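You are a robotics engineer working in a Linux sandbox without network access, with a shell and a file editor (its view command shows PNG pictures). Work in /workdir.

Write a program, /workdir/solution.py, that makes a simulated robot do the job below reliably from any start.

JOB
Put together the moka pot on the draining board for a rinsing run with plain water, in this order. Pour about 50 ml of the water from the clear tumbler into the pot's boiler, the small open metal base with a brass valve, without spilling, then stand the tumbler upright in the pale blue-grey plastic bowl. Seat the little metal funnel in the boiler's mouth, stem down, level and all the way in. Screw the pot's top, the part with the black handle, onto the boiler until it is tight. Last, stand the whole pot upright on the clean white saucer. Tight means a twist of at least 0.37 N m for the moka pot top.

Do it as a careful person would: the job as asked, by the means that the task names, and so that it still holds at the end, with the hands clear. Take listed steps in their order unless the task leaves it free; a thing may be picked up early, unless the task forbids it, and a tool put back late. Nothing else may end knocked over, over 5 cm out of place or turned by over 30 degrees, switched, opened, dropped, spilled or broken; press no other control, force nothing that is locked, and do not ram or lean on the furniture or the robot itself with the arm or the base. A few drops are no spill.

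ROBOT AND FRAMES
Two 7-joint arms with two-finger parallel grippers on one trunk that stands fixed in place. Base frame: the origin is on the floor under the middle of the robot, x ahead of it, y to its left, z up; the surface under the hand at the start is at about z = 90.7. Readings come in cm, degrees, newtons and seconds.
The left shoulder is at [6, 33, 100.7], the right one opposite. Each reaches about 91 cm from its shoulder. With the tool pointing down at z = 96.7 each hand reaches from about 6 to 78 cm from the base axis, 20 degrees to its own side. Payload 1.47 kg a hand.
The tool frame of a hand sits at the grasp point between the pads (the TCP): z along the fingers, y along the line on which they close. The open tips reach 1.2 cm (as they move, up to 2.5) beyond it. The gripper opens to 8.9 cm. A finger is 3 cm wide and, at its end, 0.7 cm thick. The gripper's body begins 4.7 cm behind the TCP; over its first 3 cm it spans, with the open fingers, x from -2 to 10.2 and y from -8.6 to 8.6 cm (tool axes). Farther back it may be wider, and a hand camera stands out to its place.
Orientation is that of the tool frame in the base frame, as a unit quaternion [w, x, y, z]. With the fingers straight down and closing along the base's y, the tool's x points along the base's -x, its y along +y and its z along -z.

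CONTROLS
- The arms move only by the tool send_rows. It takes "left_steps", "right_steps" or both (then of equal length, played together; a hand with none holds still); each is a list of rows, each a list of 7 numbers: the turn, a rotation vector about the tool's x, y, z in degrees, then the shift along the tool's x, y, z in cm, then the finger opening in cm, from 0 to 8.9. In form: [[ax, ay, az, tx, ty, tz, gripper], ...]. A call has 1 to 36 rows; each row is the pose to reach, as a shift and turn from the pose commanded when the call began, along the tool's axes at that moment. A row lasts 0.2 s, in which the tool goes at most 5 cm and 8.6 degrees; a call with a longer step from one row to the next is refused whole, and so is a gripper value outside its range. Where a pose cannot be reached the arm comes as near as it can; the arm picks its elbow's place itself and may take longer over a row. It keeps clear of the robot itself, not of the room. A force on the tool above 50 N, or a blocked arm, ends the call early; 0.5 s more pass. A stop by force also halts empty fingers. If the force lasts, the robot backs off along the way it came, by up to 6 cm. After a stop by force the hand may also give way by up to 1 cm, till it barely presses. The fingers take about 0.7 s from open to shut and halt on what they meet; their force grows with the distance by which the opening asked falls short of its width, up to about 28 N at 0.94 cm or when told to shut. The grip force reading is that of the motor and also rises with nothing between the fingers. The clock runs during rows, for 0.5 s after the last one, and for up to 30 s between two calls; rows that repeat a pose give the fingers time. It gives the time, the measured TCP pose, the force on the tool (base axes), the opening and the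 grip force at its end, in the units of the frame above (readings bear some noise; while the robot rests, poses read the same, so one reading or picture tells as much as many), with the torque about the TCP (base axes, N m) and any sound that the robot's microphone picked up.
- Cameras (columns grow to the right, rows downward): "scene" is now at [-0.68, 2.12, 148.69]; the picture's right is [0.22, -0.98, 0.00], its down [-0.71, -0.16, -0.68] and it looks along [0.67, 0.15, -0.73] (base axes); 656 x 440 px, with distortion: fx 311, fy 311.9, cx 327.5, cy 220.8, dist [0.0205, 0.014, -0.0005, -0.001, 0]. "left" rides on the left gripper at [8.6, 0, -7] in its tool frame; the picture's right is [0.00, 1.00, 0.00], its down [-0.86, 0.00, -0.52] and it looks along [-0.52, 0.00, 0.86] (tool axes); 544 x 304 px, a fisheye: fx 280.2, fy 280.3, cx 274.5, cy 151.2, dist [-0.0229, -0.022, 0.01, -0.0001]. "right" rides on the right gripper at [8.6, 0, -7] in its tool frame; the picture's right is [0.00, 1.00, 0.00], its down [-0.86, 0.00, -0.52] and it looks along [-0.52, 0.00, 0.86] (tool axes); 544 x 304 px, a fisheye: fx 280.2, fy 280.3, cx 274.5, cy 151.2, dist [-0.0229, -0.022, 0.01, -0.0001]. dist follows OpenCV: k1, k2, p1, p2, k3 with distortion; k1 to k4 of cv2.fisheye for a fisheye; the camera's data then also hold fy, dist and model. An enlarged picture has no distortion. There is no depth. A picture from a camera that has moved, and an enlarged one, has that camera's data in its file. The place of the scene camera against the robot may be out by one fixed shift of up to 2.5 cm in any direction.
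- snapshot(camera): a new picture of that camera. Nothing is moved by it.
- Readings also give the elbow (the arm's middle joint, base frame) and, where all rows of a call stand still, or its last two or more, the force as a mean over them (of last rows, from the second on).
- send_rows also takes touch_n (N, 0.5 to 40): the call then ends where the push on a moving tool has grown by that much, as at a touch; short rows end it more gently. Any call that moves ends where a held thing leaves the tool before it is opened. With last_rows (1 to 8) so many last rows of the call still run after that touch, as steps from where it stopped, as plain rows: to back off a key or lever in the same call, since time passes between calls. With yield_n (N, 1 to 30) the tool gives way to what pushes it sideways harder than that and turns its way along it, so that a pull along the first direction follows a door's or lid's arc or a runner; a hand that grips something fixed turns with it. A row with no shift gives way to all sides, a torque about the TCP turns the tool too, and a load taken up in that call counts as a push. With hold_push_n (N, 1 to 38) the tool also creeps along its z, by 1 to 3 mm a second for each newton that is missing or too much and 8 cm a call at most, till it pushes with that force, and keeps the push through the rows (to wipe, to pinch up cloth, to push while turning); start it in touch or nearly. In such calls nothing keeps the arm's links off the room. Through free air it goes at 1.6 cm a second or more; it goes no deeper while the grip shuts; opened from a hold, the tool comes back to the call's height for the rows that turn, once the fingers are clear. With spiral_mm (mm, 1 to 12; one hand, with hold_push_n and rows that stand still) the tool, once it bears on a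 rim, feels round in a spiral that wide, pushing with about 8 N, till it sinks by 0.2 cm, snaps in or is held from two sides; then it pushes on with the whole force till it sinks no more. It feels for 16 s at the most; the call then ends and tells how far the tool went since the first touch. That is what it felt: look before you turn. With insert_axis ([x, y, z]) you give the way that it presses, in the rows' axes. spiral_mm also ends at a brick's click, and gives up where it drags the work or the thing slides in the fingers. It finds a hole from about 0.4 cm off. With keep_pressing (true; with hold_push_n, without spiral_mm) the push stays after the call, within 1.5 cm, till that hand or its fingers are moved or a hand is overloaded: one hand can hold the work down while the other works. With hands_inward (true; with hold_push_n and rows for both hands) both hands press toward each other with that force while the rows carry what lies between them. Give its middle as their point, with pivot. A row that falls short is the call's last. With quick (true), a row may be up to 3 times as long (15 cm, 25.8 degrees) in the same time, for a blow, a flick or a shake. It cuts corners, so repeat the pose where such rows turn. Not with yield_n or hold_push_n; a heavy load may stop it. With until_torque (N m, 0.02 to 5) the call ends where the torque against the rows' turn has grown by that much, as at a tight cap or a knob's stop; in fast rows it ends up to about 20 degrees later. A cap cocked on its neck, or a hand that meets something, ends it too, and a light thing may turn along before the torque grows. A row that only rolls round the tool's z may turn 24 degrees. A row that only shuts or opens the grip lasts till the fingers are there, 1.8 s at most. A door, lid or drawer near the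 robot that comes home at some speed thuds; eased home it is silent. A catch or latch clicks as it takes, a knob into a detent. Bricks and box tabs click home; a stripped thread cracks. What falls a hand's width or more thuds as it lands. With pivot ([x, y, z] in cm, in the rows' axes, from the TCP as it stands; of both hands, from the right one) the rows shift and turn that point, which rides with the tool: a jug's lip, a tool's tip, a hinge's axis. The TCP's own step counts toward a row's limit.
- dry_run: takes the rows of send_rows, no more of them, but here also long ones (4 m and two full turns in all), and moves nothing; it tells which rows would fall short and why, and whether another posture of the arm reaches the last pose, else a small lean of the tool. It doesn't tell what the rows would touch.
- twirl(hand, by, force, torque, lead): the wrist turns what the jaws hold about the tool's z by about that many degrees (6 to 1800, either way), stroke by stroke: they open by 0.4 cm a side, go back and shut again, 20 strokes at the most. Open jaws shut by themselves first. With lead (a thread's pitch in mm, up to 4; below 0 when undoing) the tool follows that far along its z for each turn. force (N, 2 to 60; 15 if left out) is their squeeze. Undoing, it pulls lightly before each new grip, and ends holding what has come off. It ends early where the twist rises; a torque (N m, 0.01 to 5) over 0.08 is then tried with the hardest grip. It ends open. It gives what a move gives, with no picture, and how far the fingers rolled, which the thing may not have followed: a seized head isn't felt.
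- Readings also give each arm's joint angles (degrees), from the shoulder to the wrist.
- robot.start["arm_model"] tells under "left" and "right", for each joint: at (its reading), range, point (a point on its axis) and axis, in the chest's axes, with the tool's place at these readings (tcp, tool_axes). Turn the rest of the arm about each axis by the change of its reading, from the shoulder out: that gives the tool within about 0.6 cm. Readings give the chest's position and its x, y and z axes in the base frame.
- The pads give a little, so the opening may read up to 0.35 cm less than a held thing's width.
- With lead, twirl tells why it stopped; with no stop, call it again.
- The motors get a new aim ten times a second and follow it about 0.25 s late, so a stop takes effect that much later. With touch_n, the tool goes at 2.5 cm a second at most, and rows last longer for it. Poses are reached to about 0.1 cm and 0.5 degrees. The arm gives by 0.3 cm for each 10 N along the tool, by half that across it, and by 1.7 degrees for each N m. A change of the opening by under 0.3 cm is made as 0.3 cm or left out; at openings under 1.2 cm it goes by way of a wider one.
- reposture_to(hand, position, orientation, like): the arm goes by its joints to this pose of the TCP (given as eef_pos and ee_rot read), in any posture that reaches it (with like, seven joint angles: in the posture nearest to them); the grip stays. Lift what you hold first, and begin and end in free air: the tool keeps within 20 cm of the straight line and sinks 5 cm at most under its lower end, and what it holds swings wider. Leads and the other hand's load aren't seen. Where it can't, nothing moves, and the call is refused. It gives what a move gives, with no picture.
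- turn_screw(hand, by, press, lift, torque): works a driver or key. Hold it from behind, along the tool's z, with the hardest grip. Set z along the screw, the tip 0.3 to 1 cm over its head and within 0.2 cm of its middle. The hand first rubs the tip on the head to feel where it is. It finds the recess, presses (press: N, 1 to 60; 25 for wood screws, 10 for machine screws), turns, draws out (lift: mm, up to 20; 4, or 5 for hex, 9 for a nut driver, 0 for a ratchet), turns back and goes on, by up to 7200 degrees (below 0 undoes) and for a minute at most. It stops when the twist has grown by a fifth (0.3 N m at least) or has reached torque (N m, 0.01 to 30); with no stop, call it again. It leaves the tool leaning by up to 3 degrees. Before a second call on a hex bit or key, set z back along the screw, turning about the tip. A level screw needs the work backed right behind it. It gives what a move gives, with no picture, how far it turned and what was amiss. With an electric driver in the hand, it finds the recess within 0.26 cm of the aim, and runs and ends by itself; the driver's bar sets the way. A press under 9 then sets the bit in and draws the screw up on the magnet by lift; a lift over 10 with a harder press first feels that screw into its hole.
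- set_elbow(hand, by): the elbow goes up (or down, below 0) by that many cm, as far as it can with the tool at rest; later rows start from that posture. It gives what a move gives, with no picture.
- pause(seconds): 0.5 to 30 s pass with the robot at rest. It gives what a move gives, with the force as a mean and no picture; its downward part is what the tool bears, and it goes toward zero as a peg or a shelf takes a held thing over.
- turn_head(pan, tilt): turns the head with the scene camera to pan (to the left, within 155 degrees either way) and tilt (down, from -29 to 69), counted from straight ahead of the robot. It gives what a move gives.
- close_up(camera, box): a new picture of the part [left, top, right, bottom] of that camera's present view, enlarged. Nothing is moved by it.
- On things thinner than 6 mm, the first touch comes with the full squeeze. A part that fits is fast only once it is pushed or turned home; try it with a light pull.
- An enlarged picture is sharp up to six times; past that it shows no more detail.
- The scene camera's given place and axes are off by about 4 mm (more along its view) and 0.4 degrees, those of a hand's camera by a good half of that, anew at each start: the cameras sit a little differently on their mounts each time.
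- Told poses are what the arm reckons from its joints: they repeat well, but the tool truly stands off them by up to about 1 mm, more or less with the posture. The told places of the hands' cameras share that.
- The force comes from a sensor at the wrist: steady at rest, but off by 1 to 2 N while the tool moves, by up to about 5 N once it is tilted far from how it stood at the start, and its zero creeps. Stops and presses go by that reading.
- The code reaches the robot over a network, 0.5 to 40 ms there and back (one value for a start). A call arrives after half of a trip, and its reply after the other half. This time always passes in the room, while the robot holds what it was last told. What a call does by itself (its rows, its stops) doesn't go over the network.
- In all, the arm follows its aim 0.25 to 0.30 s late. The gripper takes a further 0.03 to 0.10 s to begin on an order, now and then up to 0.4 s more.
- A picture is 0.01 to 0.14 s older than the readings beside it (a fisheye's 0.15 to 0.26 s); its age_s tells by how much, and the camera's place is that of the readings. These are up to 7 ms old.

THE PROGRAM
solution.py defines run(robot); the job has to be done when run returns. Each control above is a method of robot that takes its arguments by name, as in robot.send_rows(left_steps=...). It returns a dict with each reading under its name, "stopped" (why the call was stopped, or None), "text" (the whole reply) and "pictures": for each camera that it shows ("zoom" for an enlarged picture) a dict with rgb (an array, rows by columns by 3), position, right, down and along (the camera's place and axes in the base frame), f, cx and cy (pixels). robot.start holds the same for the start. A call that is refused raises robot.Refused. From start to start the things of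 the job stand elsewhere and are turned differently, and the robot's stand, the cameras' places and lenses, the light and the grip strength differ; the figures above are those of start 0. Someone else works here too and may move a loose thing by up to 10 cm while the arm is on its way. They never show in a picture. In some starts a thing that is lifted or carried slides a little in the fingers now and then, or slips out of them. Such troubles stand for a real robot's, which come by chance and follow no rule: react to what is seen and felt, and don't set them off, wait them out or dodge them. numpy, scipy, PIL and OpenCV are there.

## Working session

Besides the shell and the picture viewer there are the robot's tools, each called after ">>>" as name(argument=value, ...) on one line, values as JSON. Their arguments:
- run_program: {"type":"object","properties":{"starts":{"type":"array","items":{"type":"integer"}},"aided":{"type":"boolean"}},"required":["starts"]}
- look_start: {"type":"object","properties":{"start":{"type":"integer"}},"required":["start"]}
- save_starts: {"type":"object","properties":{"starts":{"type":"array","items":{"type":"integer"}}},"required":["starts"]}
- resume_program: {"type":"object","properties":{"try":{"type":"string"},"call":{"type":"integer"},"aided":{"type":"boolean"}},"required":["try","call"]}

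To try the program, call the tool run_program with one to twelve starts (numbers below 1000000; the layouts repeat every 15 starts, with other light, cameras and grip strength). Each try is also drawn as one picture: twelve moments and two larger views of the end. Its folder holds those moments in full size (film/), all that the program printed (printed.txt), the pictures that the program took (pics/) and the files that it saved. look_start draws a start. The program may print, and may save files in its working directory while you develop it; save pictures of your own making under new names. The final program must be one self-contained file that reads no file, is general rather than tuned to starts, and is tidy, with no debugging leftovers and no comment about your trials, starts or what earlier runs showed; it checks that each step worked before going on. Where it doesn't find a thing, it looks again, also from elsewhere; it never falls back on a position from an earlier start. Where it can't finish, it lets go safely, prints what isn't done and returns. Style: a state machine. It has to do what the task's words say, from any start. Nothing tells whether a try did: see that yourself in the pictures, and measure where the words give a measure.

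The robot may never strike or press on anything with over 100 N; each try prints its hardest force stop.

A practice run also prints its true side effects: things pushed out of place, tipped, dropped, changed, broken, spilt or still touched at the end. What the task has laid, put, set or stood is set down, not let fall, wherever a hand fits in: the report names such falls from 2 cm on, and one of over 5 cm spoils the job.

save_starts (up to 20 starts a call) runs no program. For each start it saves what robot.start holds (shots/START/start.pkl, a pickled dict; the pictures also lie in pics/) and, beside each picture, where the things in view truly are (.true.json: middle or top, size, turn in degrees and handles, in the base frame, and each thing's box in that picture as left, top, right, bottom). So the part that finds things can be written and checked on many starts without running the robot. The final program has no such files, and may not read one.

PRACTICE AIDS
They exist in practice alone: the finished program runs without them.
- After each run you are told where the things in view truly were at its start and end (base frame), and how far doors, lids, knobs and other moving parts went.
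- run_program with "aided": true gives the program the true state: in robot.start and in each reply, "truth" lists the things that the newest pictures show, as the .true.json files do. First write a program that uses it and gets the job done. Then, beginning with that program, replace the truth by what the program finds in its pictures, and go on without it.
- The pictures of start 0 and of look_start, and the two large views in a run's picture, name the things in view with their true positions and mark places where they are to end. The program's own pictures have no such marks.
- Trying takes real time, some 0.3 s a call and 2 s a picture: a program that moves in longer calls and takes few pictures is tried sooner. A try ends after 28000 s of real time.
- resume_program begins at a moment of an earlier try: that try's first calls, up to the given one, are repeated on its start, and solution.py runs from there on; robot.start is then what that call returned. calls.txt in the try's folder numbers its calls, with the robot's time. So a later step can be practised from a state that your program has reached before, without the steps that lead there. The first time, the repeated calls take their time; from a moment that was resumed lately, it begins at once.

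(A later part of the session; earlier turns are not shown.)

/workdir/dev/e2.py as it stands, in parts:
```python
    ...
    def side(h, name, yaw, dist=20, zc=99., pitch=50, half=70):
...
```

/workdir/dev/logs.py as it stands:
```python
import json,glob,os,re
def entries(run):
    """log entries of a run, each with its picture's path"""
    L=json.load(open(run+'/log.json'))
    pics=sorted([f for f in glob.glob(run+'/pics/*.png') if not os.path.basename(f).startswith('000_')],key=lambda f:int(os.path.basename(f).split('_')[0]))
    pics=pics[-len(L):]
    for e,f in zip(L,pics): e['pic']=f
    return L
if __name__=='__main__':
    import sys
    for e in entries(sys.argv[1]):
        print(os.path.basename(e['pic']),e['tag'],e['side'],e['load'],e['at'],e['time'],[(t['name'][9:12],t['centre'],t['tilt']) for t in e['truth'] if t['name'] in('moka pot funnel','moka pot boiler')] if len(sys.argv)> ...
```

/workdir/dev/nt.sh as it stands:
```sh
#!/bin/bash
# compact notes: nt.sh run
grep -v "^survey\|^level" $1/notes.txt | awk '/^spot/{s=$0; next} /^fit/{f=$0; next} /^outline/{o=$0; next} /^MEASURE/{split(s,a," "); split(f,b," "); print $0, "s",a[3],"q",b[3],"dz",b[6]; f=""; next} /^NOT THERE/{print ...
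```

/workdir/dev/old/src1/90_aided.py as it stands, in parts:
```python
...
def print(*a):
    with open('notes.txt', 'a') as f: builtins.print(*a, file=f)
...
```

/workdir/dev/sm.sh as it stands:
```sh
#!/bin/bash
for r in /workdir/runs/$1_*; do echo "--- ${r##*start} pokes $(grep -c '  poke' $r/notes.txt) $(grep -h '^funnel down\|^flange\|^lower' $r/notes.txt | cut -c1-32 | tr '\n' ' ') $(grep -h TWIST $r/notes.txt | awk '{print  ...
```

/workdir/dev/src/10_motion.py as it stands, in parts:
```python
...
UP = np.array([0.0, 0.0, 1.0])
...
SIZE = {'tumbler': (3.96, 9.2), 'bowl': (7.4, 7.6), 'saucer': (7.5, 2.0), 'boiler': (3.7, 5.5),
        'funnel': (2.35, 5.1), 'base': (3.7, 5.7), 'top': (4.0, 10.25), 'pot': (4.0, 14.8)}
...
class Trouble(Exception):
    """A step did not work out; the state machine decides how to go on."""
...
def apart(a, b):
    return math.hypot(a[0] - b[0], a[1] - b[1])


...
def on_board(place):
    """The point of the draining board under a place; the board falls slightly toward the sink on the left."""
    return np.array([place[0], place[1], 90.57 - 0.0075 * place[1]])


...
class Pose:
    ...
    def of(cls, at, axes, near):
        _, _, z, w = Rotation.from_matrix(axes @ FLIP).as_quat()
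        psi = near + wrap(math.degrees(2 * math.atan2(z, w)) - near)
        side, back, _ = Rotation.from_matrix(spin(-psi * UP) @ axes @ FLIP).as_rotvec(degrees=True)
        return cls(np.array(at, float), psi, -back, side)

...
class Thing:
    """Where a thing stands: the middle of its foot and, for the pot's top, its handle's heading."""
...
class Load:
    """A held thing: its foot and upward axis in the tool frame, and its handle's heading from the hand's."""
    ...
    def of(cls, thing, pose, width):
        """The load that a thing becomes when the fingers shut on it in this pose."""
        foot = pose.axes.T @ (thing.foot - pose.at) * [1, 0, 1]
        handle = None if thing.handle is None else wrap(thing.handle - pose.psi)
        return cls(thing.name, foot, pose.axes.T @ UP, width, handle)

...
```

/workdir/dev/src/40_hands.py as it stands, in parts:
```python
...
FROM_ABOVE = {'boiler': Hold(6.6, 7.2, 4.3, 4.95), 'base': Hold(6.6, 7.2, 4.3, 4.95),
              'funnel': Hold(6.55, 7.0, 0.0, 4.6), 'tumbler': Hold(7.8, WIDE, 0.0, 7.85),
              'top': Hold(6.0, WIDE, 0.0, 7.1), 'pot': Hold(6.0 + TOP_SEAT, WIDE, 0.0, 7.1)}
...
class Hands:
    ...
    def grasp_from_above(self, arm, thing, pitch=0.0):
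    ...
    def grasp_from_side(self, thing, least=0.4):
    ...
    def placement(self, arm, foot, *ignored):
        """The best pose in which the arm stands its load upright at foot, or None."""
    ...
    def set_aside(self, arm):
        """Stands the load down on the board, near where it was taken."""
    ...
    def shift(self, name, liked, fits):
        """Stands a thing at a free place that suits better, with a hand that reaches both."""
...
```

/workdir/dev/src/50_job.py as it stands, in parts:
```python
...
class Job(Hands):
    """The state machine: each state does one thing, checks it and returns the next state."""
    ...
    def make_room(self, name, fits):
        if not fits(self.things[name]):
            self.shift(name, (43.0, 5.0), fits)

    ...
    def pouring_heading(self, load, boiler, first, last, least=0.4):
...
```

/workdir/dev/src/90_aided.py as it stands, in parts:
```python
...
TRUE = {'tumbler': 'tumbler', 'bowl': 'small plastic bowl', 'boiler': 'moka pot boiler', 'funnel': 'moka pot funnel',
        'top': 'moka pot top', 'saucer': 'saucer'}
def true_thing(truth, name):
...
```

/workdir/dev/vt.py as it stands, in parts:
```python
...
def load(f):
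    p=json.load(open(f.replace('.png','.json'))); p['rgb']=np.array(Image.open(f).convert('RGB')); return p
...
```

```bash
cd /workdir/dev; cat src/30_water.py src/90_aided.py src/95_run.py; cat vt.py; cat /tmp/p2.py; ls /workdir /workdir/shots | head -80
```

```text
# ---------------------------------------------------------------- water

FLOOR = 1.2


def bore(height):
    """The tumbler's inner radius at a height above its foot."""
    return 3.27 + 0.05 * height


def volume_at(level):
    heights = np.linspace(FLOOR, level, 20)
    return float(np.mean(math.pi * bore(heights) ** 2) * (level - FLOOR))


def kept_at(tilt):
    """The volume that the tumbler holds below its lip at a tilt."""
    top = SIZE['tumbler'][1]
    heights = np.linspace(FLOOR, top, 200)
    radii = bore(heights)
    chord = np.clip((bore(top) - (top - heights) / math.tan(math.radians(tilt))) / radii, -1, 1)
    return float(np.mean(radii ** 2 * (np.arccos(chord) - chord * np.sqrt(1 - chord ** 2))) * (top - FLOOR))


def tilt_keeping(volume):
    return brentq(lambda tilt: kept_at(tilt) - np.clip(volume, 2, 280), 5, 89)


def water_level(picture, foot, axis):
    """How high the water stands in the upright tumbler, by its edge as seen through the mouth; None if unseen."""
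    rim = foot + SIZE['tumbler'][1] * axis
    heights = np.arange(FLOOR, 8.6, 0.03)
    angles = np.linspace(0, 2 * math.pi, 90, endpoint=False)
    wall = (foot + heights[:, None, None] * axis
            + bore(heights)[:, None, None] * np.column_stack([np.cos(angles), np.sin(angles), 0 * angles]))
    ways = wall - picture.eye
    in_mouth = picture.eye + ways * ((rim[2] - picture.eye[2]) / ways[..., 2:])
    rgb = np.log(picture.colours(wall))
    rgb[np.linalg.norm(in_mouth - rim, axis=-1) > 3.5] = math.nan
    teal = rgb[..., 1] + 0.5 * rgb[..., 2] - 1.75 * rgb[..., 0]
    drops = teal[:-8] - teal[8:]
    scores = [np.median(row[row == row]) if (row == row).sum() > 15 else 0.0 for row in drops]
    note('level', max(scores), heights[4 + np.argmax(scores)])  #D
    if max(scores) < 0.03:
        return None
    level = heights[4 + np.argmax(scores)]
    for _ in range(2):
        ring = Ring('rise', bore(level), level)
        found = trace(picture, [ring], foot + level * (axis - UP), np.eye(3), [0.2, 0.2, 0.3, 0.01, 0.01, 0.01], 0.1)[0]
        level += 0.85 * (found[2] - foot[2])
    return level


import json, builtins
def note(*a):
    f_ = lambda x: ('%.2f' % x) if isinstance(x, (float, np.floating)) else '[' + ' '.join('%.2f' % v for v in np.ravel(x)) + ']' if isinstance(x, (np.ndarray, list, tuple)) and not isinstance(x, str) else str(x)
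    with open('notes.txt', 'a') as f: builtins.print(*map(f_, a), file=f)
_call = Link.__call__
LOG, STATE = [], {'tag': '', 'truth': None, 'n': 0}
def _logged(self, control, **k):
    r = _call(self, control, **k); STATE['n'] += 1
    sound = [l for l in r['text'].split('\n') if 'sound' in l or 'hear' in l]
    if sound or (r.get('stopped') and 'by as much as was asked' not in r['stopped']): note('   !', r.get('time_s'), control, (r.get('stopped') or '')[:150], *sound)
    with open('calls.jsonl', 'a') as f: f.write(json.dumps(dict(c=control, n=STATE['n'], o={a: b for a, b in k.items() if 'steps' not in a}, **{a: b for a, b in r.items() if a not in ('pictures', 'truth', 'arm_model', 'text')})) + '\n')
    if control in ('snapshot', 'close_up'):
        side = k['camera']; R = self.readings; arm = {a.side: a for a in STATE['job'].arms}.get(side)
        if control == 'snapshot': STATE['truth'] = r.get('truth')
        LOG.append(dict(tag=STATE['tag'], kind=control, n=STATE['n'], side=side, at=R.get(side + '_eef_pos'), rot=R.get(side + '_ee_rot'), opening=R.get(side + '_opening'), time=R['time_s'],
                        truth=r.get('truth') if control == 'snapshot' else None, known=STATE.get('known'), err=arm and STATE['job'].eyes.errors[side].tolist(),
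                        load=arm and arm.load and [arm.load.name, arm.load.foot.tolist(), arm.load.axis.tolist(), arm.load.handle]))
        json.dump(LOG, open('log.json', 'w'))
    return r
Link.__call__ = _logged
TRUE = {'tumbler': 'tumbler', 'bowl': 'small plastic bowl', 'boiler': 'moka pot boiler', 'funnel': 'moka pot funnel',
        'top': 'moka pot top', 'saucer': 'saucer'}
def true_thing(truth, name):
    if name in ('base', 'pot'):
        t = true_thing(truth, {'base': 'boiler', 'pot': 'top'}[name])
        return t and Thing(name, t.foot - TOP_SEAT * UP * (name == 'pot'), t.handle)
    T = {t['name']: t for t in truth or []}
    if name == 'bowl' and 'suds bowl' in T: return Thing(name, np.array(T['suds bowl']['top']) - .3 * UP)
    if name == 'top' and TRUE[name] not in T and 'moka pot lid' in T: return Thing(name, np.array(T['moka pot lid']['centre']) - 7.7 * UP, -90.)
    if TRUE[name] not in T: return None
    t = T[TRUE[name]]; c = np.array(t['centre'], float)
    c[2] = (c[2] + sum(t['foot_top_z']) / 2) / 2 - {'top': 3.47}.get(name, SIZE[name][1] / 2)
    if name == 'top':
        c -= 1.3 * heading(t['yaw'])
        if 'moka pot lid' in T: c[:2] = (c[:2] + T['moka pot lid']['centre'][:2]) / 2
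        return Thing(name, c, t['yaw'])
    return Thing(name, c)
def _wrap_eyes():
    E = dict(vars(Eyes))
    def tagged(name, tag):
        def f(s, arm, *a):
            STATE['tag'] = tag + (' ' + a[0].name if a else ''); STATE['known'] = a and a[0].foot.tolist()
            r = E[name](s, arm, *a)
            if a:
                t = true_thing(STATE['truth'], a[0].name)
                if t and apart(t.foot, a[0].foot) > 1.5: note('   MOVED', t.name, a[0].foot, t.foot, 'hand', arm.side, arm.reading('eef_pos'), 't', s.link.readings['time_s'])
                if name == 'measure': note('MEASURE', a[0].name, arm.side, r and t and r.foot - t.foot, r and t and r.handle and wrap(r.handle - t.handle), 'FAILED' if r is None else '')
                if name == 'still_there' and not r: note('NOT THERE', a[0].name, t and t.foot - a[0].foot)
            return r
        setattr(Eyes, name, f)
    tagged('overview', 'survey'); tagged('still_there', 'confirm'); tagged('measure', 'measure'); tagged('sight', 'sight'); tagged('check_load', 'held')
    def debug(s, arm, tag):
        STATE['tag'] = tag
        if arm is None:
            for c in ('left', 'right', 'scene'): s.link('snapshot', camera=c)
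            return
        truth = s.link('snapshot', camera=arm.side).get('truth')
        if not arm.load or not truth: return
        n = {'pot': 'top', 'base': 'boiler'}.get(arm.load.name, arm.load.name); t = true_thing(truth, n)
        tt = [x for x in truth if x['name'] == TRUE[n]]
        if not tt: note('   held not listed', n); return
        pose = arm.pose; h = {'top': 3.47}.get(n, SIZE[n][1] / 2)
        c = pose.axes.T @ (t.foot + h * UP - pose.at); e = arm.load.foot + arm.load.axis * (h + 4.55 * (arm.load.name == 'pot'))
        note('HAND', tag, n, c - e, 'tilt', tt[0]['tilt'], 'expected', round(math.degrees(math.acos(min(1, (pose.axes @ arm.load.axis)[2])))), 'w', arm.reading('opening'), 't', s.link.readings['time_s'], 'call', STATE['n'])
    Eyes.debug = debug
_wrap_eyes()
import pickle, base64
STATES = {}
def _keep(job, state):
    d = {k: v for k, v in vars(job).items() if k not in ('link', 'left', 'right', 'arms', 'eyes')}
    plain = lambda x: (type(x).__name__, vars(x)) if isinstance(x, (Thing, Load)) else x
    d['things'] = {k: plain(v) for k, v in d['things'].items()}
    STATES[STATE['n']] = pickle.dumps((state, d, job.eyes.errors, [(a.asked, plain(a.load), plain(a.as_taken)) for a in job.arms]))
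    pickle.dump(STATES, open('states.pkl', 'wb'))
def resumed(robot, blob=None):
    robot.start.update(robot.pause(seconds=.5))
    robot.start.setdefault('arm_model', {'left': {'point': [[6, 33, 0]]}, 'right': {'point': [[6, -33, 0]]}})
    job = STATE['job'] = Job(robot)
    if blob is None: return job, None
    state, d, job.eyes.errors, arms = pickle.loads(base64.b64decode(blob))
    made = lambda x: x and globals()[x[0]](**x[1])
    d['things'] = {k: made(v) for k, v in d['things'].items()}
    vars(job).update(d)
    for a, (asked, load, taken) in zip(job.arms, arms): a.asked, a.load, a.as_taken = asked, made(load), made(taken)
    return job, state


def run(robot):
    job = Job(robot)
    STATE['job'] = job  #D
    job.run()
import sys,json,glob,os,time
sys.path.insert(0,'/workdir/dev')
from logs import entries
from PIL import Image
src=''.join(open('/workdir/dev/src/'+f).read() for f in ('10_motion.py','20_vision.py','30_water.py','35_eyes.py','40_hands.py','50_job.py','90_aided.py'))
exec(src)
def note(*a): pass
def load(f):
    p=json.load(open(f.replace('.png','.json'))); p['rgb']=np.array(Image.open(f).convert('RGB')); return p
def pose_of(e): return Pose.of(e['at'],Rotation.from_quat(np.roll(e['rot'],-1)).as_matrix(),0)
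def arm_of(e): return type('A',(),dict(pose=pose_of(e),side=e['side'],reading=lambda k:e['opening'],load=e.get('load') and isinstance(e['load'],list) and Load(e['load'][0],np.array(e['load'][1]),np.array(e['load'][2]),e['opening'],e['load'][3])))
def pic_of(e):
    E=Eyes(None); E.errors[e['side']]=np.array(e.get('err') or [0,0,0.]); return E.develop(arm_of(e),load(e['pic']))
def draw(pic,rings,foot,axes,img=None,col=(0,255,0)):
    if img is None: img=np.ascontiguousarray(np.clip(pic.rgb-8,0,255).astype(np.uint8))
    for r in rings:
        for u,v in pic.pixels(foot+r.points(60)[0]@axes.T):
            if abs(u)<2000 and abs(v)<2000: cv2.circle(img,(int(round(u)),int(round(v))),1,col,-1)
    return img
np.set_printoptions(precision=2,suppress=True,linewidth=200)
def peaks(scores, low, cell, count):
    scores, found, gap = scores.copy(), [], round(2.0 / cell)
    for _ in range(count):
        i, j = np.unravel_index(scores.argmax(), scores.shape)
        found.append((float(scores[i, j]), np.asarray(low) + cell * np.array([i, j])))
        scores[max(0, i - gap):i + gap + 1, max(0, j - gap):j + gap + 1] = -1
    return found
exec(open('/workdir/dev/vt.py').read())
import pickle
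def job_of(run):
    class R: start=pickle.load(open('/workdir/shots/0/start.pkl','rb'))
    job=Job(R)
    T=sum([e['truth'] or [] for e in entries(run)[:8]],[])
    for n in TRUE:
        t=true_thing(T,n); job.things[n]=Thing(n,on_board(t.foot),t.handle)
    return job
if __name__=='__main__':
    job=job_of('/workdir/runs/030_start68'); t=job.things['tumbler']
    for turn in range(-120,91,10):
        g=job.side_pose(t.foot,job.left.outward(t.foot)+turn)
        print(turn,job.left.reaches(*job.way_in(g)),{o.name:round(clearance(job.way_in(g),hand_balls(WIDE),[o]),1) for o in job.besides('tumbler') if clearance(job.way_in(g),hand_balls(WIDE),[o])<1.5},end='; ')
/workdir:
dev
pics
runs
shots
solution.py
start0

/workdir/shots:
0
1
10
11
12
13
14
2
3
4
5
6
7
8
9
```

```bash
cd /workdir/dev; cat > /tmp/p3.py <<'E'
exec(open('/tmp/p2.py').read().split("if __name__")[0])
def layout(n):
    T=[]
    for f in glob.glob(f'/workdir/shots/{n}/pics/*.true.json'):
        d=json.load(open(f)); T+= d if isinstance(d,list) else d.get('things',[])
    return T
def job_n(n):
    class R: start=pickle.load(open(f'/workdir/shots/{n}/start.pkl','rb'))
    job=Job(R); T=layout(n)
    for k in TRUE:
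        t=true_thing(T,k)
        if t: job.things[k]=Thing(k,on_board(t.foot),t.handle)
    return job
if __name__=='__main__':
    for n in range(15):
        j=job_n(n); print(n,' '.join('%s(%.0f,%.0f)'%(k[:4],*t.foot[:2])+('h%d'%t.handle if t.handle is not None else '') for k,t in j.things.items()), j.left.shoulder)
    print({t['name']:(t.get('centre'),t.get('size')) for t in layout(8)})
E
python3 /tmp/p3.py
```

```text
0 tumb(54,31) boil(43,10) funn(66,-11) top(61,3)h-90 sauc(46,-14) [  6.02  33.   100.69]
1 tumb(44,35) boil(42,16) funn(40,0) top(56,7)h-90 sauc(55,-17) [  6.   33.  100.7]
2 tumb(48,34) boil(54,18) funn(39,20) top(56,1)h-90 sauc(49,-21) [  6.01  32.99 100.7 ]
3 tumb(46,27) boil(42,6) funn(37,19) top(56,1)h-90 sauc(45,-21) [  6.02  32.99 100.69]
4 tumb(61,26) bowl(56,10) boil(38,8) funn(37,-16) top(56,-6)h-90 sauc(58,-30) [  6.    32.99 100.69]
5 tumb(57,40) boil(42,11) funn(43,1) top(58,-2)h-90 sauc(58,-20) [  5.99  32.99 100.7 ]
6 tumb(42,22) bowl(67,8) boil(51,8) funn(46,-4) top(61,-8)h-90 sauc(46,-23) [  6.01  33.01 100.72]
7 tumb(41,30) boil(39,18) funn(50,12) top(56,2)h-90 sauc(46,-21) [  6.    33.01 100.69]
8 tumb(57,11) bowl(61,28) boil(41,9) funn(45,22) top(56,-2)h-90 sauc(42,-7) [  6.03  32.99 100.7 ]
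9 tumb(47,28) boil(61,13) funn(49,10) sauc(68,-22) [  6.02  33.01 100.7 ]
10 tumb(48,17) bowl(68,9) boil(38,5) funn(39,-15) top(51,-12)h-90 sauc(49,-29) [  5.99  33.02 100.68]
11 tumb(50,39) boil(48,13) funn(42,0) top(61,5)h-90 sauc(60,-18) [  6.03  33.   100.69]
12 tumb(42,31) boil(52,8) funn(49,-4) top(58,-7)h-90 sauc(53,-26) [  5.99  32.99 100.69]
13 tumb(47,26) bowl(62,26) boil(38,-5) funn(57,-3) top(53,-12)h-90 sauc(54,-31) [  6.01  33.   100.71]
14 tumb(46,27) boil(50,-14) funn(53,11) top(61,-7)h-90 sauc(52,-30) [  6.    32.99 100.7 ]
{'tumbler': ([56.6, 11.4, 95.1], [8.0, 7.8, 9.2]), 'moka pot boiler': ([41.1, 8.7, 93.3], [6.9, 7.0, 5.5]), 'moka pot funnel': ([44.9, 21.5, 93.0], [4.7, 4.5, 5.1]), 'moka boiler': (None, [4.6, 4.6]), 'saucer': ([42.2, -7.2, 91.6], [15.0, 14.8, 2.0]), 'moka pot lid': ([56.0, -2.3, 98.3], None), 'moka pot top': ([56.0, -3.6, 94.1], [9.8, 7.0, 6.9]), 'thirteenth curtain ring': ([23.2, 33.8, 83.7], None), 'small plastic bowl': ([61.1, 27.5, 94.2], [14.8, 14.4, 7.6]), 'twelfth curtain ring': ([23.2, 38.9, 83.7], None), 'eleventh curtain ring': ([23.2, 43.5, 83.7], None)}
```

```bash
cd /workdir/runs; ls 030_start68 030_start68/film 030_start70 | head -50; bash ../dev/nt.sh 030_start70 | head -50
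```

```text
030_start68:
calls.jsonl
calls.txt
film
film.png
log.json
notes.txt
pics
printed.txt
solution.py
states.pkl

030_start68/film:
00_0s.png
01_18s.png
02_48s.png
03_70s.png
04_86s.png
05_103s.png
06_122s.png
07_150s.png
08_183s.png
09_206s.png
10_253s.png
11_291s.png

030_start70:
calls.jsonl
calls.txt
film
film.png
log.json
notes.txt
pics
printed.txt
solution.py
states.pkl
== look_round 0.00 call 0
== calibrate 24.70 call 19
   MOVED funnel [39.26 -15.12 90.68] [39.30 -26.20 89.73] hand right [37.55 -11.98 103.35] t 38.10
   MOVED funnel [39.26 -15.12 90.68] [39.30 -26.20 89.73] hand right [40.91 -18.20 103.28] t 45.20
TROUBLE the funnel is not where it was
== recover 45.20 call 31
== look_round 53.70 call 36
== calibrate 72.90 call 58
   MOVED funnel [39.26 -15.12 90.68] [39.30 -26.20 89.73] hand right [37.59 -12.01 103.32] t 86.90
   MOVED funnel [39.26 -15.12 90.68] [39.30 -26.20 89.73] hand right [40.89 -18.18 103.35] t 93.90
TROUBLE the funnel is not where it was
== recover 93.90 call 71
== look_round 101.60 call 75
== calibrate 125.00 call 99
   MOVED funnel [39.26 -15.12 90.68] [39.30 -26.20 89.73] hand right [37.64 -12.02 103.32] t 137.20
   MOVED funnel [39.26 -15.12 90.68] [39.30 -26.20 89.73] hand right [40.96 -18.22 103.32] t 145.10
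TROUBLE the funnel is not where it was
== recover 145.10 call 111
== look_round 155.20 call 118
== calibrate 174.70 call 140
   MOVED funnel [39.26 -15.12 90.68] [39.30 -26.20 89.73] hand right [37.57 -12.00 103.30] t 188.80
   MOVED funnel [39.26 -15.12 90.68] [39.30 -26.20 89.73] hand right [40.94 -18.20 103.28] t 196.70
TROUBLE the funnel is not where it was
== recover 196.70 call 155
== look_round 205.20 call 160
== calibrate 222.80 call 180
   MOVED funnel [39.26 -15.12 90.68] [39.30 -26.20 89.73] hand right [37.59 -12.07 103.29] t 234.50
   MOVED funnel [39.26 -15.12 90.68] [39.30 -26.20 89.73] hand right [40.95 -18.23 103.31] t 241.60
TROUBLE the funnel is not where it was
== recover 241.60 call 191
== look_round 250.10 call 196
== calibrate 272.10 call 219
   MOVED funnel [39.26 -15.12 90.68] [39.30 -26.20 89.73] hand right [37.63 -12.02 103.36] t 284.70
   MOVED funnel [39.26 -15.12 90.68] [39.30 -26.20 89.73] hand right [40.90 -18.15 103.35] t 292.60
TROUBLE the funnel is not where it was
== give_up 292.60 call 232
```

View /workdir/runs/030_start70/film.png

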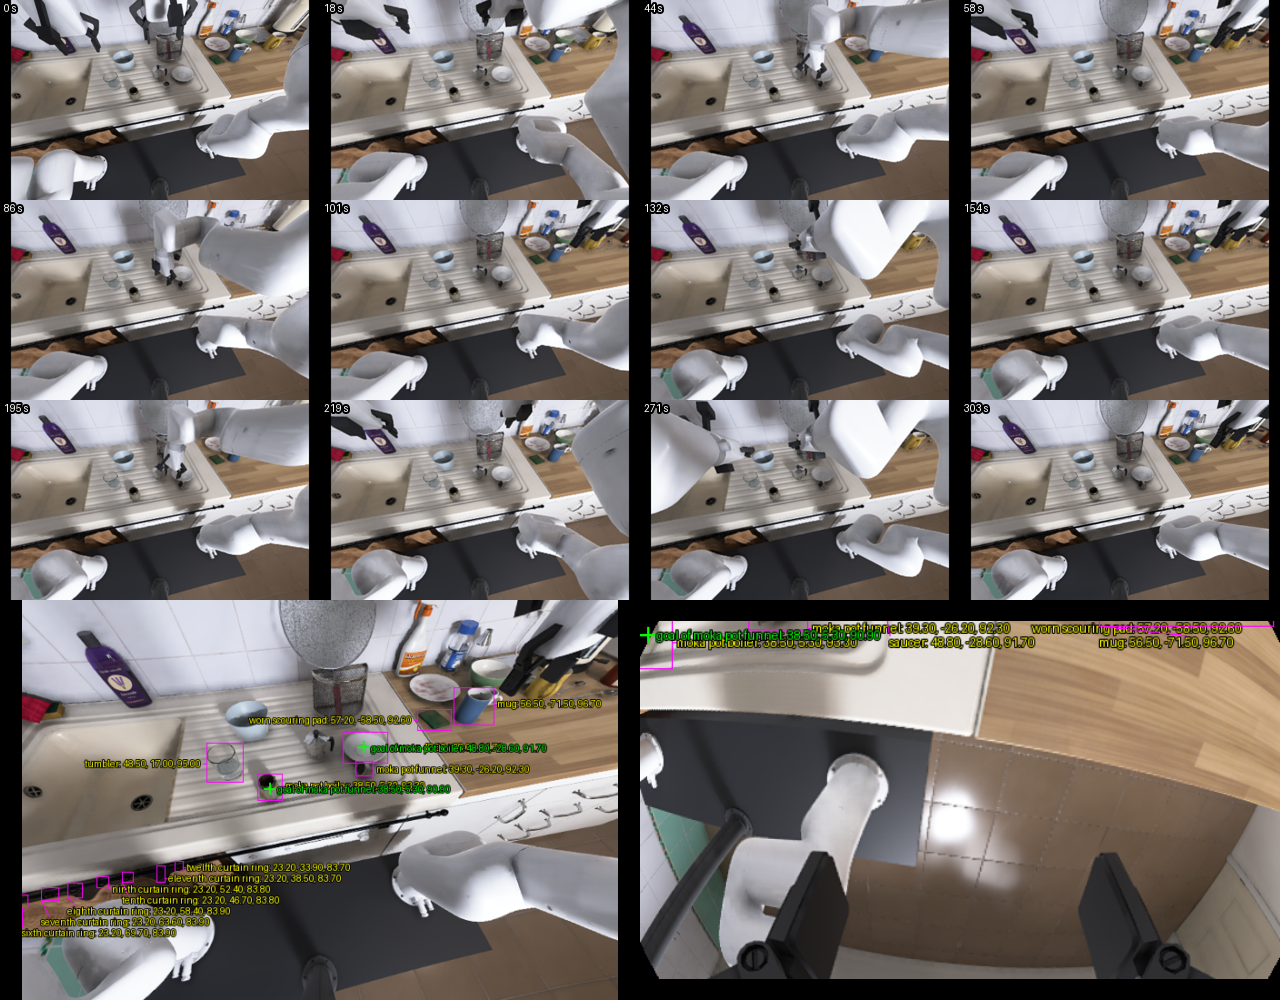

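View /workdir/runs/030_start68/film/00_0s.png

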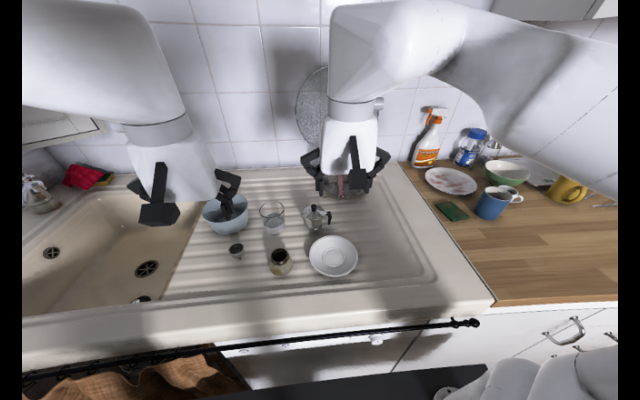

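```bash
cd /workdir/dev; cat > /tmp/v1.py <<'E'
exec(open('/workdir/dev/vt.py').read())
for run in ('030_start70','024_start51','024_start52'):
    E=entries('/workdir/runs/'+run)
    print(run,len(E))
    for i,e in enumerate(E):
        tt=[(t['name'][9:],t['centre'],t.get('tilt'),t.get('yaw')) for t in e.get('truth') or [] if t['name'] in('moka pot top','moka pot funnel') and (t.get('tilt') or 0)>30]
        if tt and e['side']!='scene' and i<len(E): print(i,e['tag'],e['side'],e['at'],e['pic'][-16:],tt)
E
python3 /tmp/v1.py | awk 'NR<14 || /start5/ || (NR%4==0)' | cut -c1-170 | head -50
```

```text
030_start70 78
8 sight funnel right [37.55, -11.98, 103.35] cs/031_right.png [('funnel', [39.3, -26.2, 92.3], 62, -165.0)]
9 sight funnel right [40.91, -18.2, 103.28] cs/035_right.png [('funnel', [39.3, -26.2, 92.3], 62, -165.0)]
10 trouble left [30.09, 50.07, 122.0] ics/036_left.png [('funnel', [39.3, -26.2, 92.3], 62, -165.0)]
11 trouble right [40.91, -18.2, 103.28] cs/037_right.png [('funnel', [39.3, -26.2, 92.3], 62, -165.0)]
13 survey left [44.06, 23.98, 125.95] ics/051_left.png [('funnel', [39.3, -26.2, 92.3], 62, -165.0)]
14 survey left [44.06, 23.98, 125.95] ics/055_left.png [('funnel', [39.3, -26.2, 92.3], 62, -165.0)]
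17 survey right [43.99, -23.97, 126.02] cs/064_right.png [('funnel', [39.3, -26.2, 92.3], 62, -165.0)]
18 survey right [43.99, -23.96, 126.02] cs/067_right.png [('funnel', [39.3, -26.2, 92.3], 62, -165.0)]
21 sight funnel right [37.59, -12.01, 103.32] cs/078_right.png [('funnel', [39.3, -26.2, 92.3], 62, -165.0)]
22 sight funnel right [40.89, -18.18, 103.35] cs/082_right.png [('funnel', [39.3, -26.2, 92.3], 62, -165.0)]
23 trouble left [29.96, 50.0, 121.98] ics/083_left.png [('funnel', [39.3, -26.2, 92.3], 62, -165.0)]
24 trouble right [40.89, -18.18, 103.35] cs/084_right.png [('funnel', [39.3, -26.2, 92.3], 62, -165.0)]
30 survey right [36.01, -14.0, 121.97] cs/112_right.png [('funnel', [39.3, -26.2, 92.3], 62, -165.0)]
36 trouble left [29.95, 50.01, 122.01] ics/129_left.png [('funnel', [39.3, -26.2, 92.3], 62, -165.0)]
43 survey right [37.03, -16.97, 129.96] cs/158_right.png [('funnel', [39.3, -26.2, 92.3], 62, -165.0)]
49 trouble left [30.01, 49.98, 122.04] ics/178_left.png [('funnel', [39.3, -26.2, 92.3], 62, -165.0)]
56 survey right [44.0, -23.94, 125.96] cs/202_right.png [('funnel', [39.3, -26.2, 92.3], 62, -165.0)]
62 trouble left [30.03, 50.0, 122.0] ics/217_left.png [('funnel', [39.3, -26.2, 92.3], 62, -165.0)]
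69 survey right [36.01, -14.01, 121.97] cs/243_right.png [('funnel', [39.3, -26.2, 92.3], 62, -165.0)]
75 trouble left [29.94, 49.99, 122.01] ics/261_left.png [('funnel', [39.3, -26.2, 92.3], 62, -165.0)]
024_start51 87
61 trouble right [60.96, -8.46, 107.04] cs/228_right.png [('top', [51.8, -4.9, 94.5], 84, -122.0)]
72 trouble left [29.97, 49.94, 122.03] ics/264_left.png [('top', [49.3, -8.1, 93.3], 84, -124.0)]
83 sight top right [60.97, -11.93, 110.91] cs/296_right.png [('top', [49.3, -8.1, 93.3], 84, -124.0)]
024_start52 97
64 stroke right [39.94, 18.05, 97.0] cs/265_right.png [('top', [37.5, 33.2, 95.5], 144, -83.0)]
69 survey left [36.94, 17.0, 130.02] ics/294_left.png [('top', [37.5, 33.2, 95.5], 144, -83.0)]
80 trouble right [44.66, 18.37, 106.58] cs/318_right.png [('top', [37.5, 33.2, 95.5], 144, -83.0)]
92 over base right [41.2, 15.95, 104.01] cs/357_right.png [('top', [37.5, 33.2, 95.5], 144, -83.0)]
```

```bash
cd /workdir/dev; cat > /tmp/v2.py <<'E'
exec(open('/workdir/dev/vt.py').read())
ims=[]
for run,idx in (('030_start70',[9,18,20,11]),('024_start51',[61,83,69]),('024_start52',[69])):
    E=entries('/workdir/runs/'+run)
    for i in idx:
        im=np.array(Image.open(E[i]['pic']).convert('RGB')); 
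        if im.shape[:2]!=(304,544): im=np.pad(cv2.resize(im,(304,304)),((0,0),(0,240),(0,0)))
        ims.append(im)
Image.fromarray(np.vstack([np.hstack(ims[i:i+2]) for i in range(0,8,2)])).save('/tmp/o.png')
E
python3 /tmp/v2.py; bash nt.sh ../runs/024_start51 | grep -B3 -A3 -m2 "slipped"; bash nt.sh ../runs/024_start52 | grep -B6 -A2 -m1 "TROUBLE"
```

```text
HAND lifted top [0.01 -0.01 0.08] tilt 0 exp 0 w 7.00 t 255.60 call 193
== set_top 255.60
   ! 257.30 send_rows stopped in row 6 (right hand): the held thing left the tool; the commanded pose is now the measured one
TROUBLE the top slipped out of the fingers
== recover 257.30
== look_round 265.60
== take_top 284.30
regrip 0.00
stroke 2 [0.15 0.61 9.07] 0.04 [-3.10 1.90 10.90]
stroke 2 [0.38 0.58 8.86] 0.03 [-1.00 3.50 11.70]
stroke 2 [0.61 0.45 8.54] 0.02 [2.10 1.80 12.40]
HAND stroke top [-15.83 7.45 1.05] tilt 144 exp 1 w 0.00 t 350.70 call 241
boiler weight -0.91
TROUBLE the thread did not catch
== recover 356.60
== look_round 369.90
```

View /tmp/o.png

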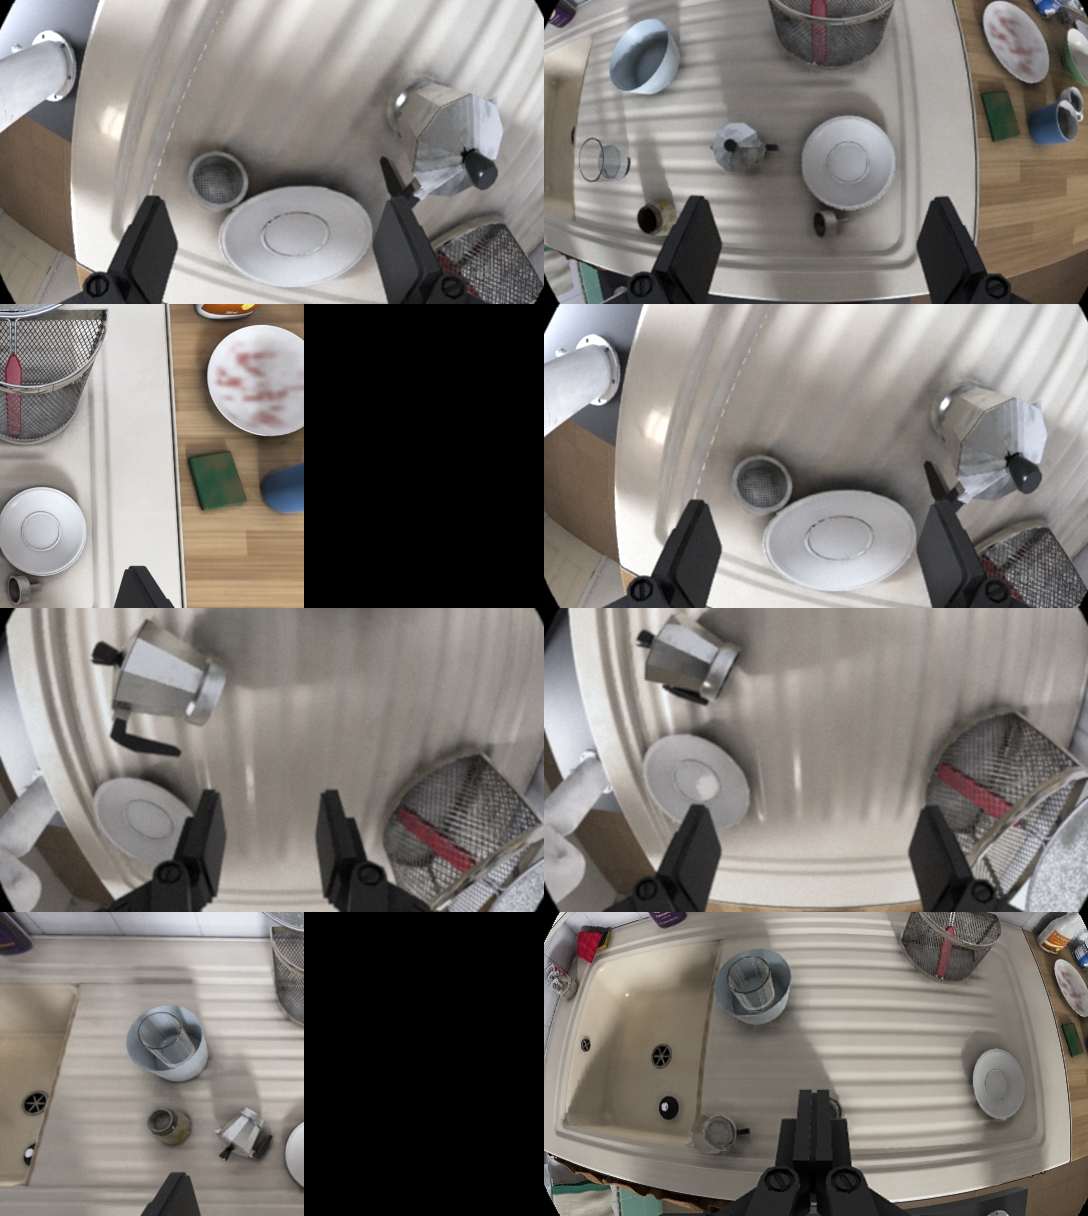

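```bash
cd /workdir/dev; cat > /tmp/p4.py <<'E'
exec(open('/tmp/p3.py').read().split("if __name__=='__main__':\n    for n")[0])
import re, collections
# true layouts from the runs' first survey notes
def layouts():
    L={}
    for r in sorted(glob.glob('/workdir/runs/02[6]_*')+glob.glob('/workdir/runs/030_*')):
        n=int(r.split('start')[1])%15; d={}
        for l in open(r+'/notes.txt'):
            m=re.match(r'survey (\w+) \S+ \[(\S+) (\S+)\]',l)
            if m and m[1] not in d: d[m[1]]=(float(m[2]),float(m[3]))
        L[n]=d
    return L
class R: start=pickle.load(open('/workdir/shots/0/start.pkl','rb'))
def make(d,handle=-90):
    job=Job(R)
    job.things={k:Thing(k,on_board(p),handle if k=='top' else None) for k,p in d.items()}
    job.log=[]
    def take(arm,name,pitch=0.):
        g=job.grasp_from_above(arm,job.things[name],pitch)
        if g is None: raise Trouble('no grasp '+name)
        arm.load=Load.of(job.things[name],g,FROM_ABOVE[name].width); job.log.append(name+'/'+arm.side[0])
    def put(arm,foot):
        n=arm.load.name; arm.load=None; job.things[n]=replace(job.things[n],foot=foot); job.log.append('(%d,%d)'%tuple(foot[:2]))
    job.take,job.put=take,put
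    job.claim=lambda arm:None; job.study=lambda *a:None
    return job
def plan_all(job):
    L,Rr=job.left,job.right; T=job.things
    exec(open('/tmp/plan_steps.py').read())
def randoms(L,count,seed):
    rng=np.random.default_rng(seed); out=[]
    while len(out)<count:
        base=L[rng.integers(15)]; d={}
        for k in base:
            p=np.array(L[rng.integers(15)][k] if rng.random()<.5 else base[k])+rng.normal(size=2)*2
            d[k]=(max(p[0],36),p[1])
        ks=list(d)
        if all(apart(d[a],d[b])>SIZE[a][0]+SIZE[b][0]+3 for i,a in enumerate(ks) for b in ks[:i]): out.append(d)
    return out
if __name__=='__main__':
    L=layouts(); print(sorted(L))
    for n in sorted(L):
        job=make(L[n]); t=time.time()
        try: plan_all(job); r='ok'
        except Trouble as e: r=str(e)
        print(n,L[n]['bowl'],r,job.log,'%.1fs'%(time.time()-t))
    C=collections.Counter()
    for i,d in enumerate(randoms(L,int(sys.argv[1]),1)):
        job=make(d); t=time.time()
        try: plan_all(job); r='ok'
        except Trouble as e: r=str(e); print(i,r,{k[:4]:(round(v[0]),round(v[1])) for k,v in d.items()},job.log,'%.1fs'%(time.time()-t))
        C[r]+=1
    print(C)
E
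cat > /tmp/plan_steps.py <<'E'
job.make_room('boiler', job.pourable)
if job.grasp_from_side(T['tumbler']) is None: job.shift('tumbler', (45.0, 25.0), lambda moved,job=job: job.grasp_from_side(moved, 1.5))
g=job.grasp_from_side(T['tumbler']); L.load=Load.of(T['tumbler'],g,7.45)
if job.pouring_heading(L.load,T['boiler'],46,78) is None: raise Trouble('no pour')
job.set_aside(L); job.log.pop()
job.take(L,'tumbler',15.); job.log.pop()
if job.placement(L,T['bowl'].foot+.3*UP,'bowl') is None: raise Trouble('no bowl')
L.load=None; T['tumbler']=Thing('tumbler',T['bowl'].foot+.3*UP)
A=[a for a,ok in ((Rr,job.grasp_from_above(Rr,T['funnel'])),(L,job.grasp_from_above(L,T['funnel']))) if ok]
if not A: raise Trouble('no funnel')
job.take(A[0],'funnel'); job.log.pop()
if job.placement(A[0],T['boiler'].foot+.6*UP,'boiler') is None: raise Trouble('no seat')
A[0].load=None; T['base']=Thing('base',T.pop('boiler').foot); del T['funnel']
if not job.grasp_from_above(Rr,T['top']): job.shift('top', (52.0, -8.0), lambda moved,job=job,Rr=Rr: job.grasp_from_above(Rr, moved))
job.take(Rr,'top'); job.log.pop()
if job.placement(Rr,T['saucer'].foot+5*UP,'saucer','base') is None: raise Trouble('no saucer')
E
timeout 550 python3 /tmp/p4.py 100
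```

```text
[0, 1, 2, 3, 4, 5, 6, 7, 8, 9, 10, 11, 12, 13, 14]
0 (70.48, 24.64) ok [] 0.1s
1 (66.7, 37.94) ok ['boiler/l', '(51,5)', 'top/r', '(63,-1)'] 0.3s
2 (69.36, 32.9) ok ['boiler/l', '(41,5)'] 0.2s
3 (68.1, 25.76) ok [] 0.1s
4 (55.5, 9.8) ok [] 0.1s
5 (68.66, 21.42) ok [] 0.1s
6 (67.26, 8.68) ok [] 0.1s
7 (64.6, 29.12) ok [] 0.1s
8 (61.24, 27.16) the tumbler cannot be stood where the hands can work on it [] 2.5s
9 (76.78, 28.42) the boiler cannot be stood where the hands can work on it [] 0.4s
10 (68.1, 8.96) ok [] 0.1s
11 (71.74, 21.14) ok [] 0.1s
12 (69.92, 30.66) ok [] 0.1s
13 (61.38, 25.76) ok [] 0.1s
14 (75.8, 26.88) ok ['boiler/l', '(46,0)'] 0.2sTraceback (most recent call last):
  File "/tmp/p4.py", line 48, in <module>
    for i,d in enumerate(randoms(L,int(sys.argv[1]),1)):
                         ~~~~~~~^^^^^^^^^^^^^^^^^^^^^^
  File "/tmp/p4.py", line 35, in randoms
    p=np.array(L[rng.integers(15)][k] if rng.random()<.5 else base[k])+rng.normal(size=2)*2
               ~~~~~~~~~~~~~~~~~~~^^^
KeyError: 'pot'
```

```bash
cd /workdir/dev; sed -i "s/if m and m\[1\] not in d:/if m and m[1] not in d and m[1] in TRUE:/" /tmp/p4.py; grep -h "^survey\|SHIFT" ../runs/030_start69/notes.txt ../runs/026_start69/notes.txt| head -20; timeout 550 python3 /tmp/p4.py 100 | tail -n +16 | cut -c1-230
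```

```text
survey bowl 0.93 [76.78 28.42]
survey saucer 0.77 [68.66 -22.68]
survey tumbler 0.84 [47.52 28.00]
survey top 0.76 [66.42 0.14]
survey boiler 0.80 [61.24 13.44]
survey funnel 0.98 [49.48 9.66]
SHIFT boiler left 0.00 [61.24 13.44 90.47] [53.52 -0.68 90.58]
survey bowl 0.93 [76.36 27.72]
survey saucer 0.80 [68.38 -22.54]
survey tumbler 0.89 [47.38 27.44]
survey top 0.76 [66.14 -0.14]
survey boiler 0.80 [61.10 13.58]
survey funnel 0.98 [49.20 9.38]
SHIFT boiler left 0.00 [61.10 13.58 90.47] [53.38 -0.54 90.57]
SHIFT top left 12.00 [66.14 -0.14 90.57] [66.77 -4.54 90.60]
survey bowl 0.84 [76.36 27.86]
survey saucer 0.81 [68.38 -22.40]
survey pot 0.84 [51.86 -1.82]
survey bowl 0.92 [76.78 28.14]
survey saucer 0.79 [68.66 -22.68]
14 (75.8, 26.88) ok ['boiler/l', '(46,0)'] 0.2s
0 no bowl {'bowl': (80, 27), 'sauc': (55, -18), 'tumb': (43, 34), 'top': (70, -8), 'boil': (43, 11), 'funn': (44, -3)} [] 0.1s
13 no saucer {'bowl': (71, 30), 'sauc': (72, -23), 'tumb': (48, 27), 'top': (67, -1), 'boil': (60, 10), 'funn': (50, 11)} ['boiler/l', '(54,2)', 'top/l', '(60,-9)'] 0.2s
17 no bowl {'bowl': (78, 26), 'sauc': (46, -19), 'tumb': (45, 24), 'top': (59, -2), 'boil': (53, 10), 'funn': (40, 0)} [] 0.1s
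25 no bowl {'bowl': (78, 26), 'sauc': (53, -34), 'tumb': (51, 27), 'top': (69, -10), 'boil': (46, 9), 'funn': (56, -4)} [] 0.1s
31 the boiler cannot be stood where the hands can work on it {'bowl': (77, 26), 'sauc': (73, -21), 'tumb': (51, 38), 'top': (56, -1), 'boil': (63, 13), 'funn': (48, 9)} [] 0.5s
37 no saucer {'bowl': (67, 41), 'sauc': (70, -20), 'tumb': (40, 36), 'top': (56, -5), 'boil': (37, 9), 'funn': (36, 0)} [] 0.2s
44 no bowl {'bowl': (80, 24), 'sauc': (54, -31), 'tumb': (41, 34), 'top': (60, -6), 'boil': (53, -17), 'funn': (36, 15)} ['boiler/r', '(43,4)'] 0.2s
52 the tumbler cannot be stood where the hands can work on it {'bowl': (70, 21), 'sauc': (45, -19), 'tumb': (56, 13), 'top': (69, -9), 'boil': (44, 9), 'funn': (48, 19)} [] 8.7s
58 no saucer {'bowl': (76, 26), 'sauc': (69, -24), 'tumb': (61, 26), 'top': (55, -6), 'boil': (62, 10), 'funn': (37, 20)} ['boiler/l', '(44,6)'] 0.2s
87 no saucer {'bowl': (75, 27), 'sauc': (70, -23), 'tumb': (49, 29), 'top': (64, -3), 'boil': (60, 16), 'funn': (36, 16)} ['boiler/l', '(43,5)'] 0.2s
89 the tumbler cannot be stood where the hands can work on it {'bowl': (68, 23), 'sauc': (43, -9), 'tumb': (55, 13), 'top': (63, 3), 'boil': (43, 10), 'funn': (47, 20)} ['boiler/l', '(42,7)'] 1.8s
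96 no bowl {'bowl': (79, 25), 'sauc': (56, -30), 'tumb': (53, 37), 'top': (58, 3), 'boil': (60, 16), 'funn': (38, -15)} ['boiler/l', '(42,5)'] 0.2s
Counter({'ok': 88, 'no bowl': 5, 'no saucer': 4, 'the tumbler cannot be stood where the hands can work on it': 2, 'the boiler cannot be stood where the hands can work on it': 1})
```

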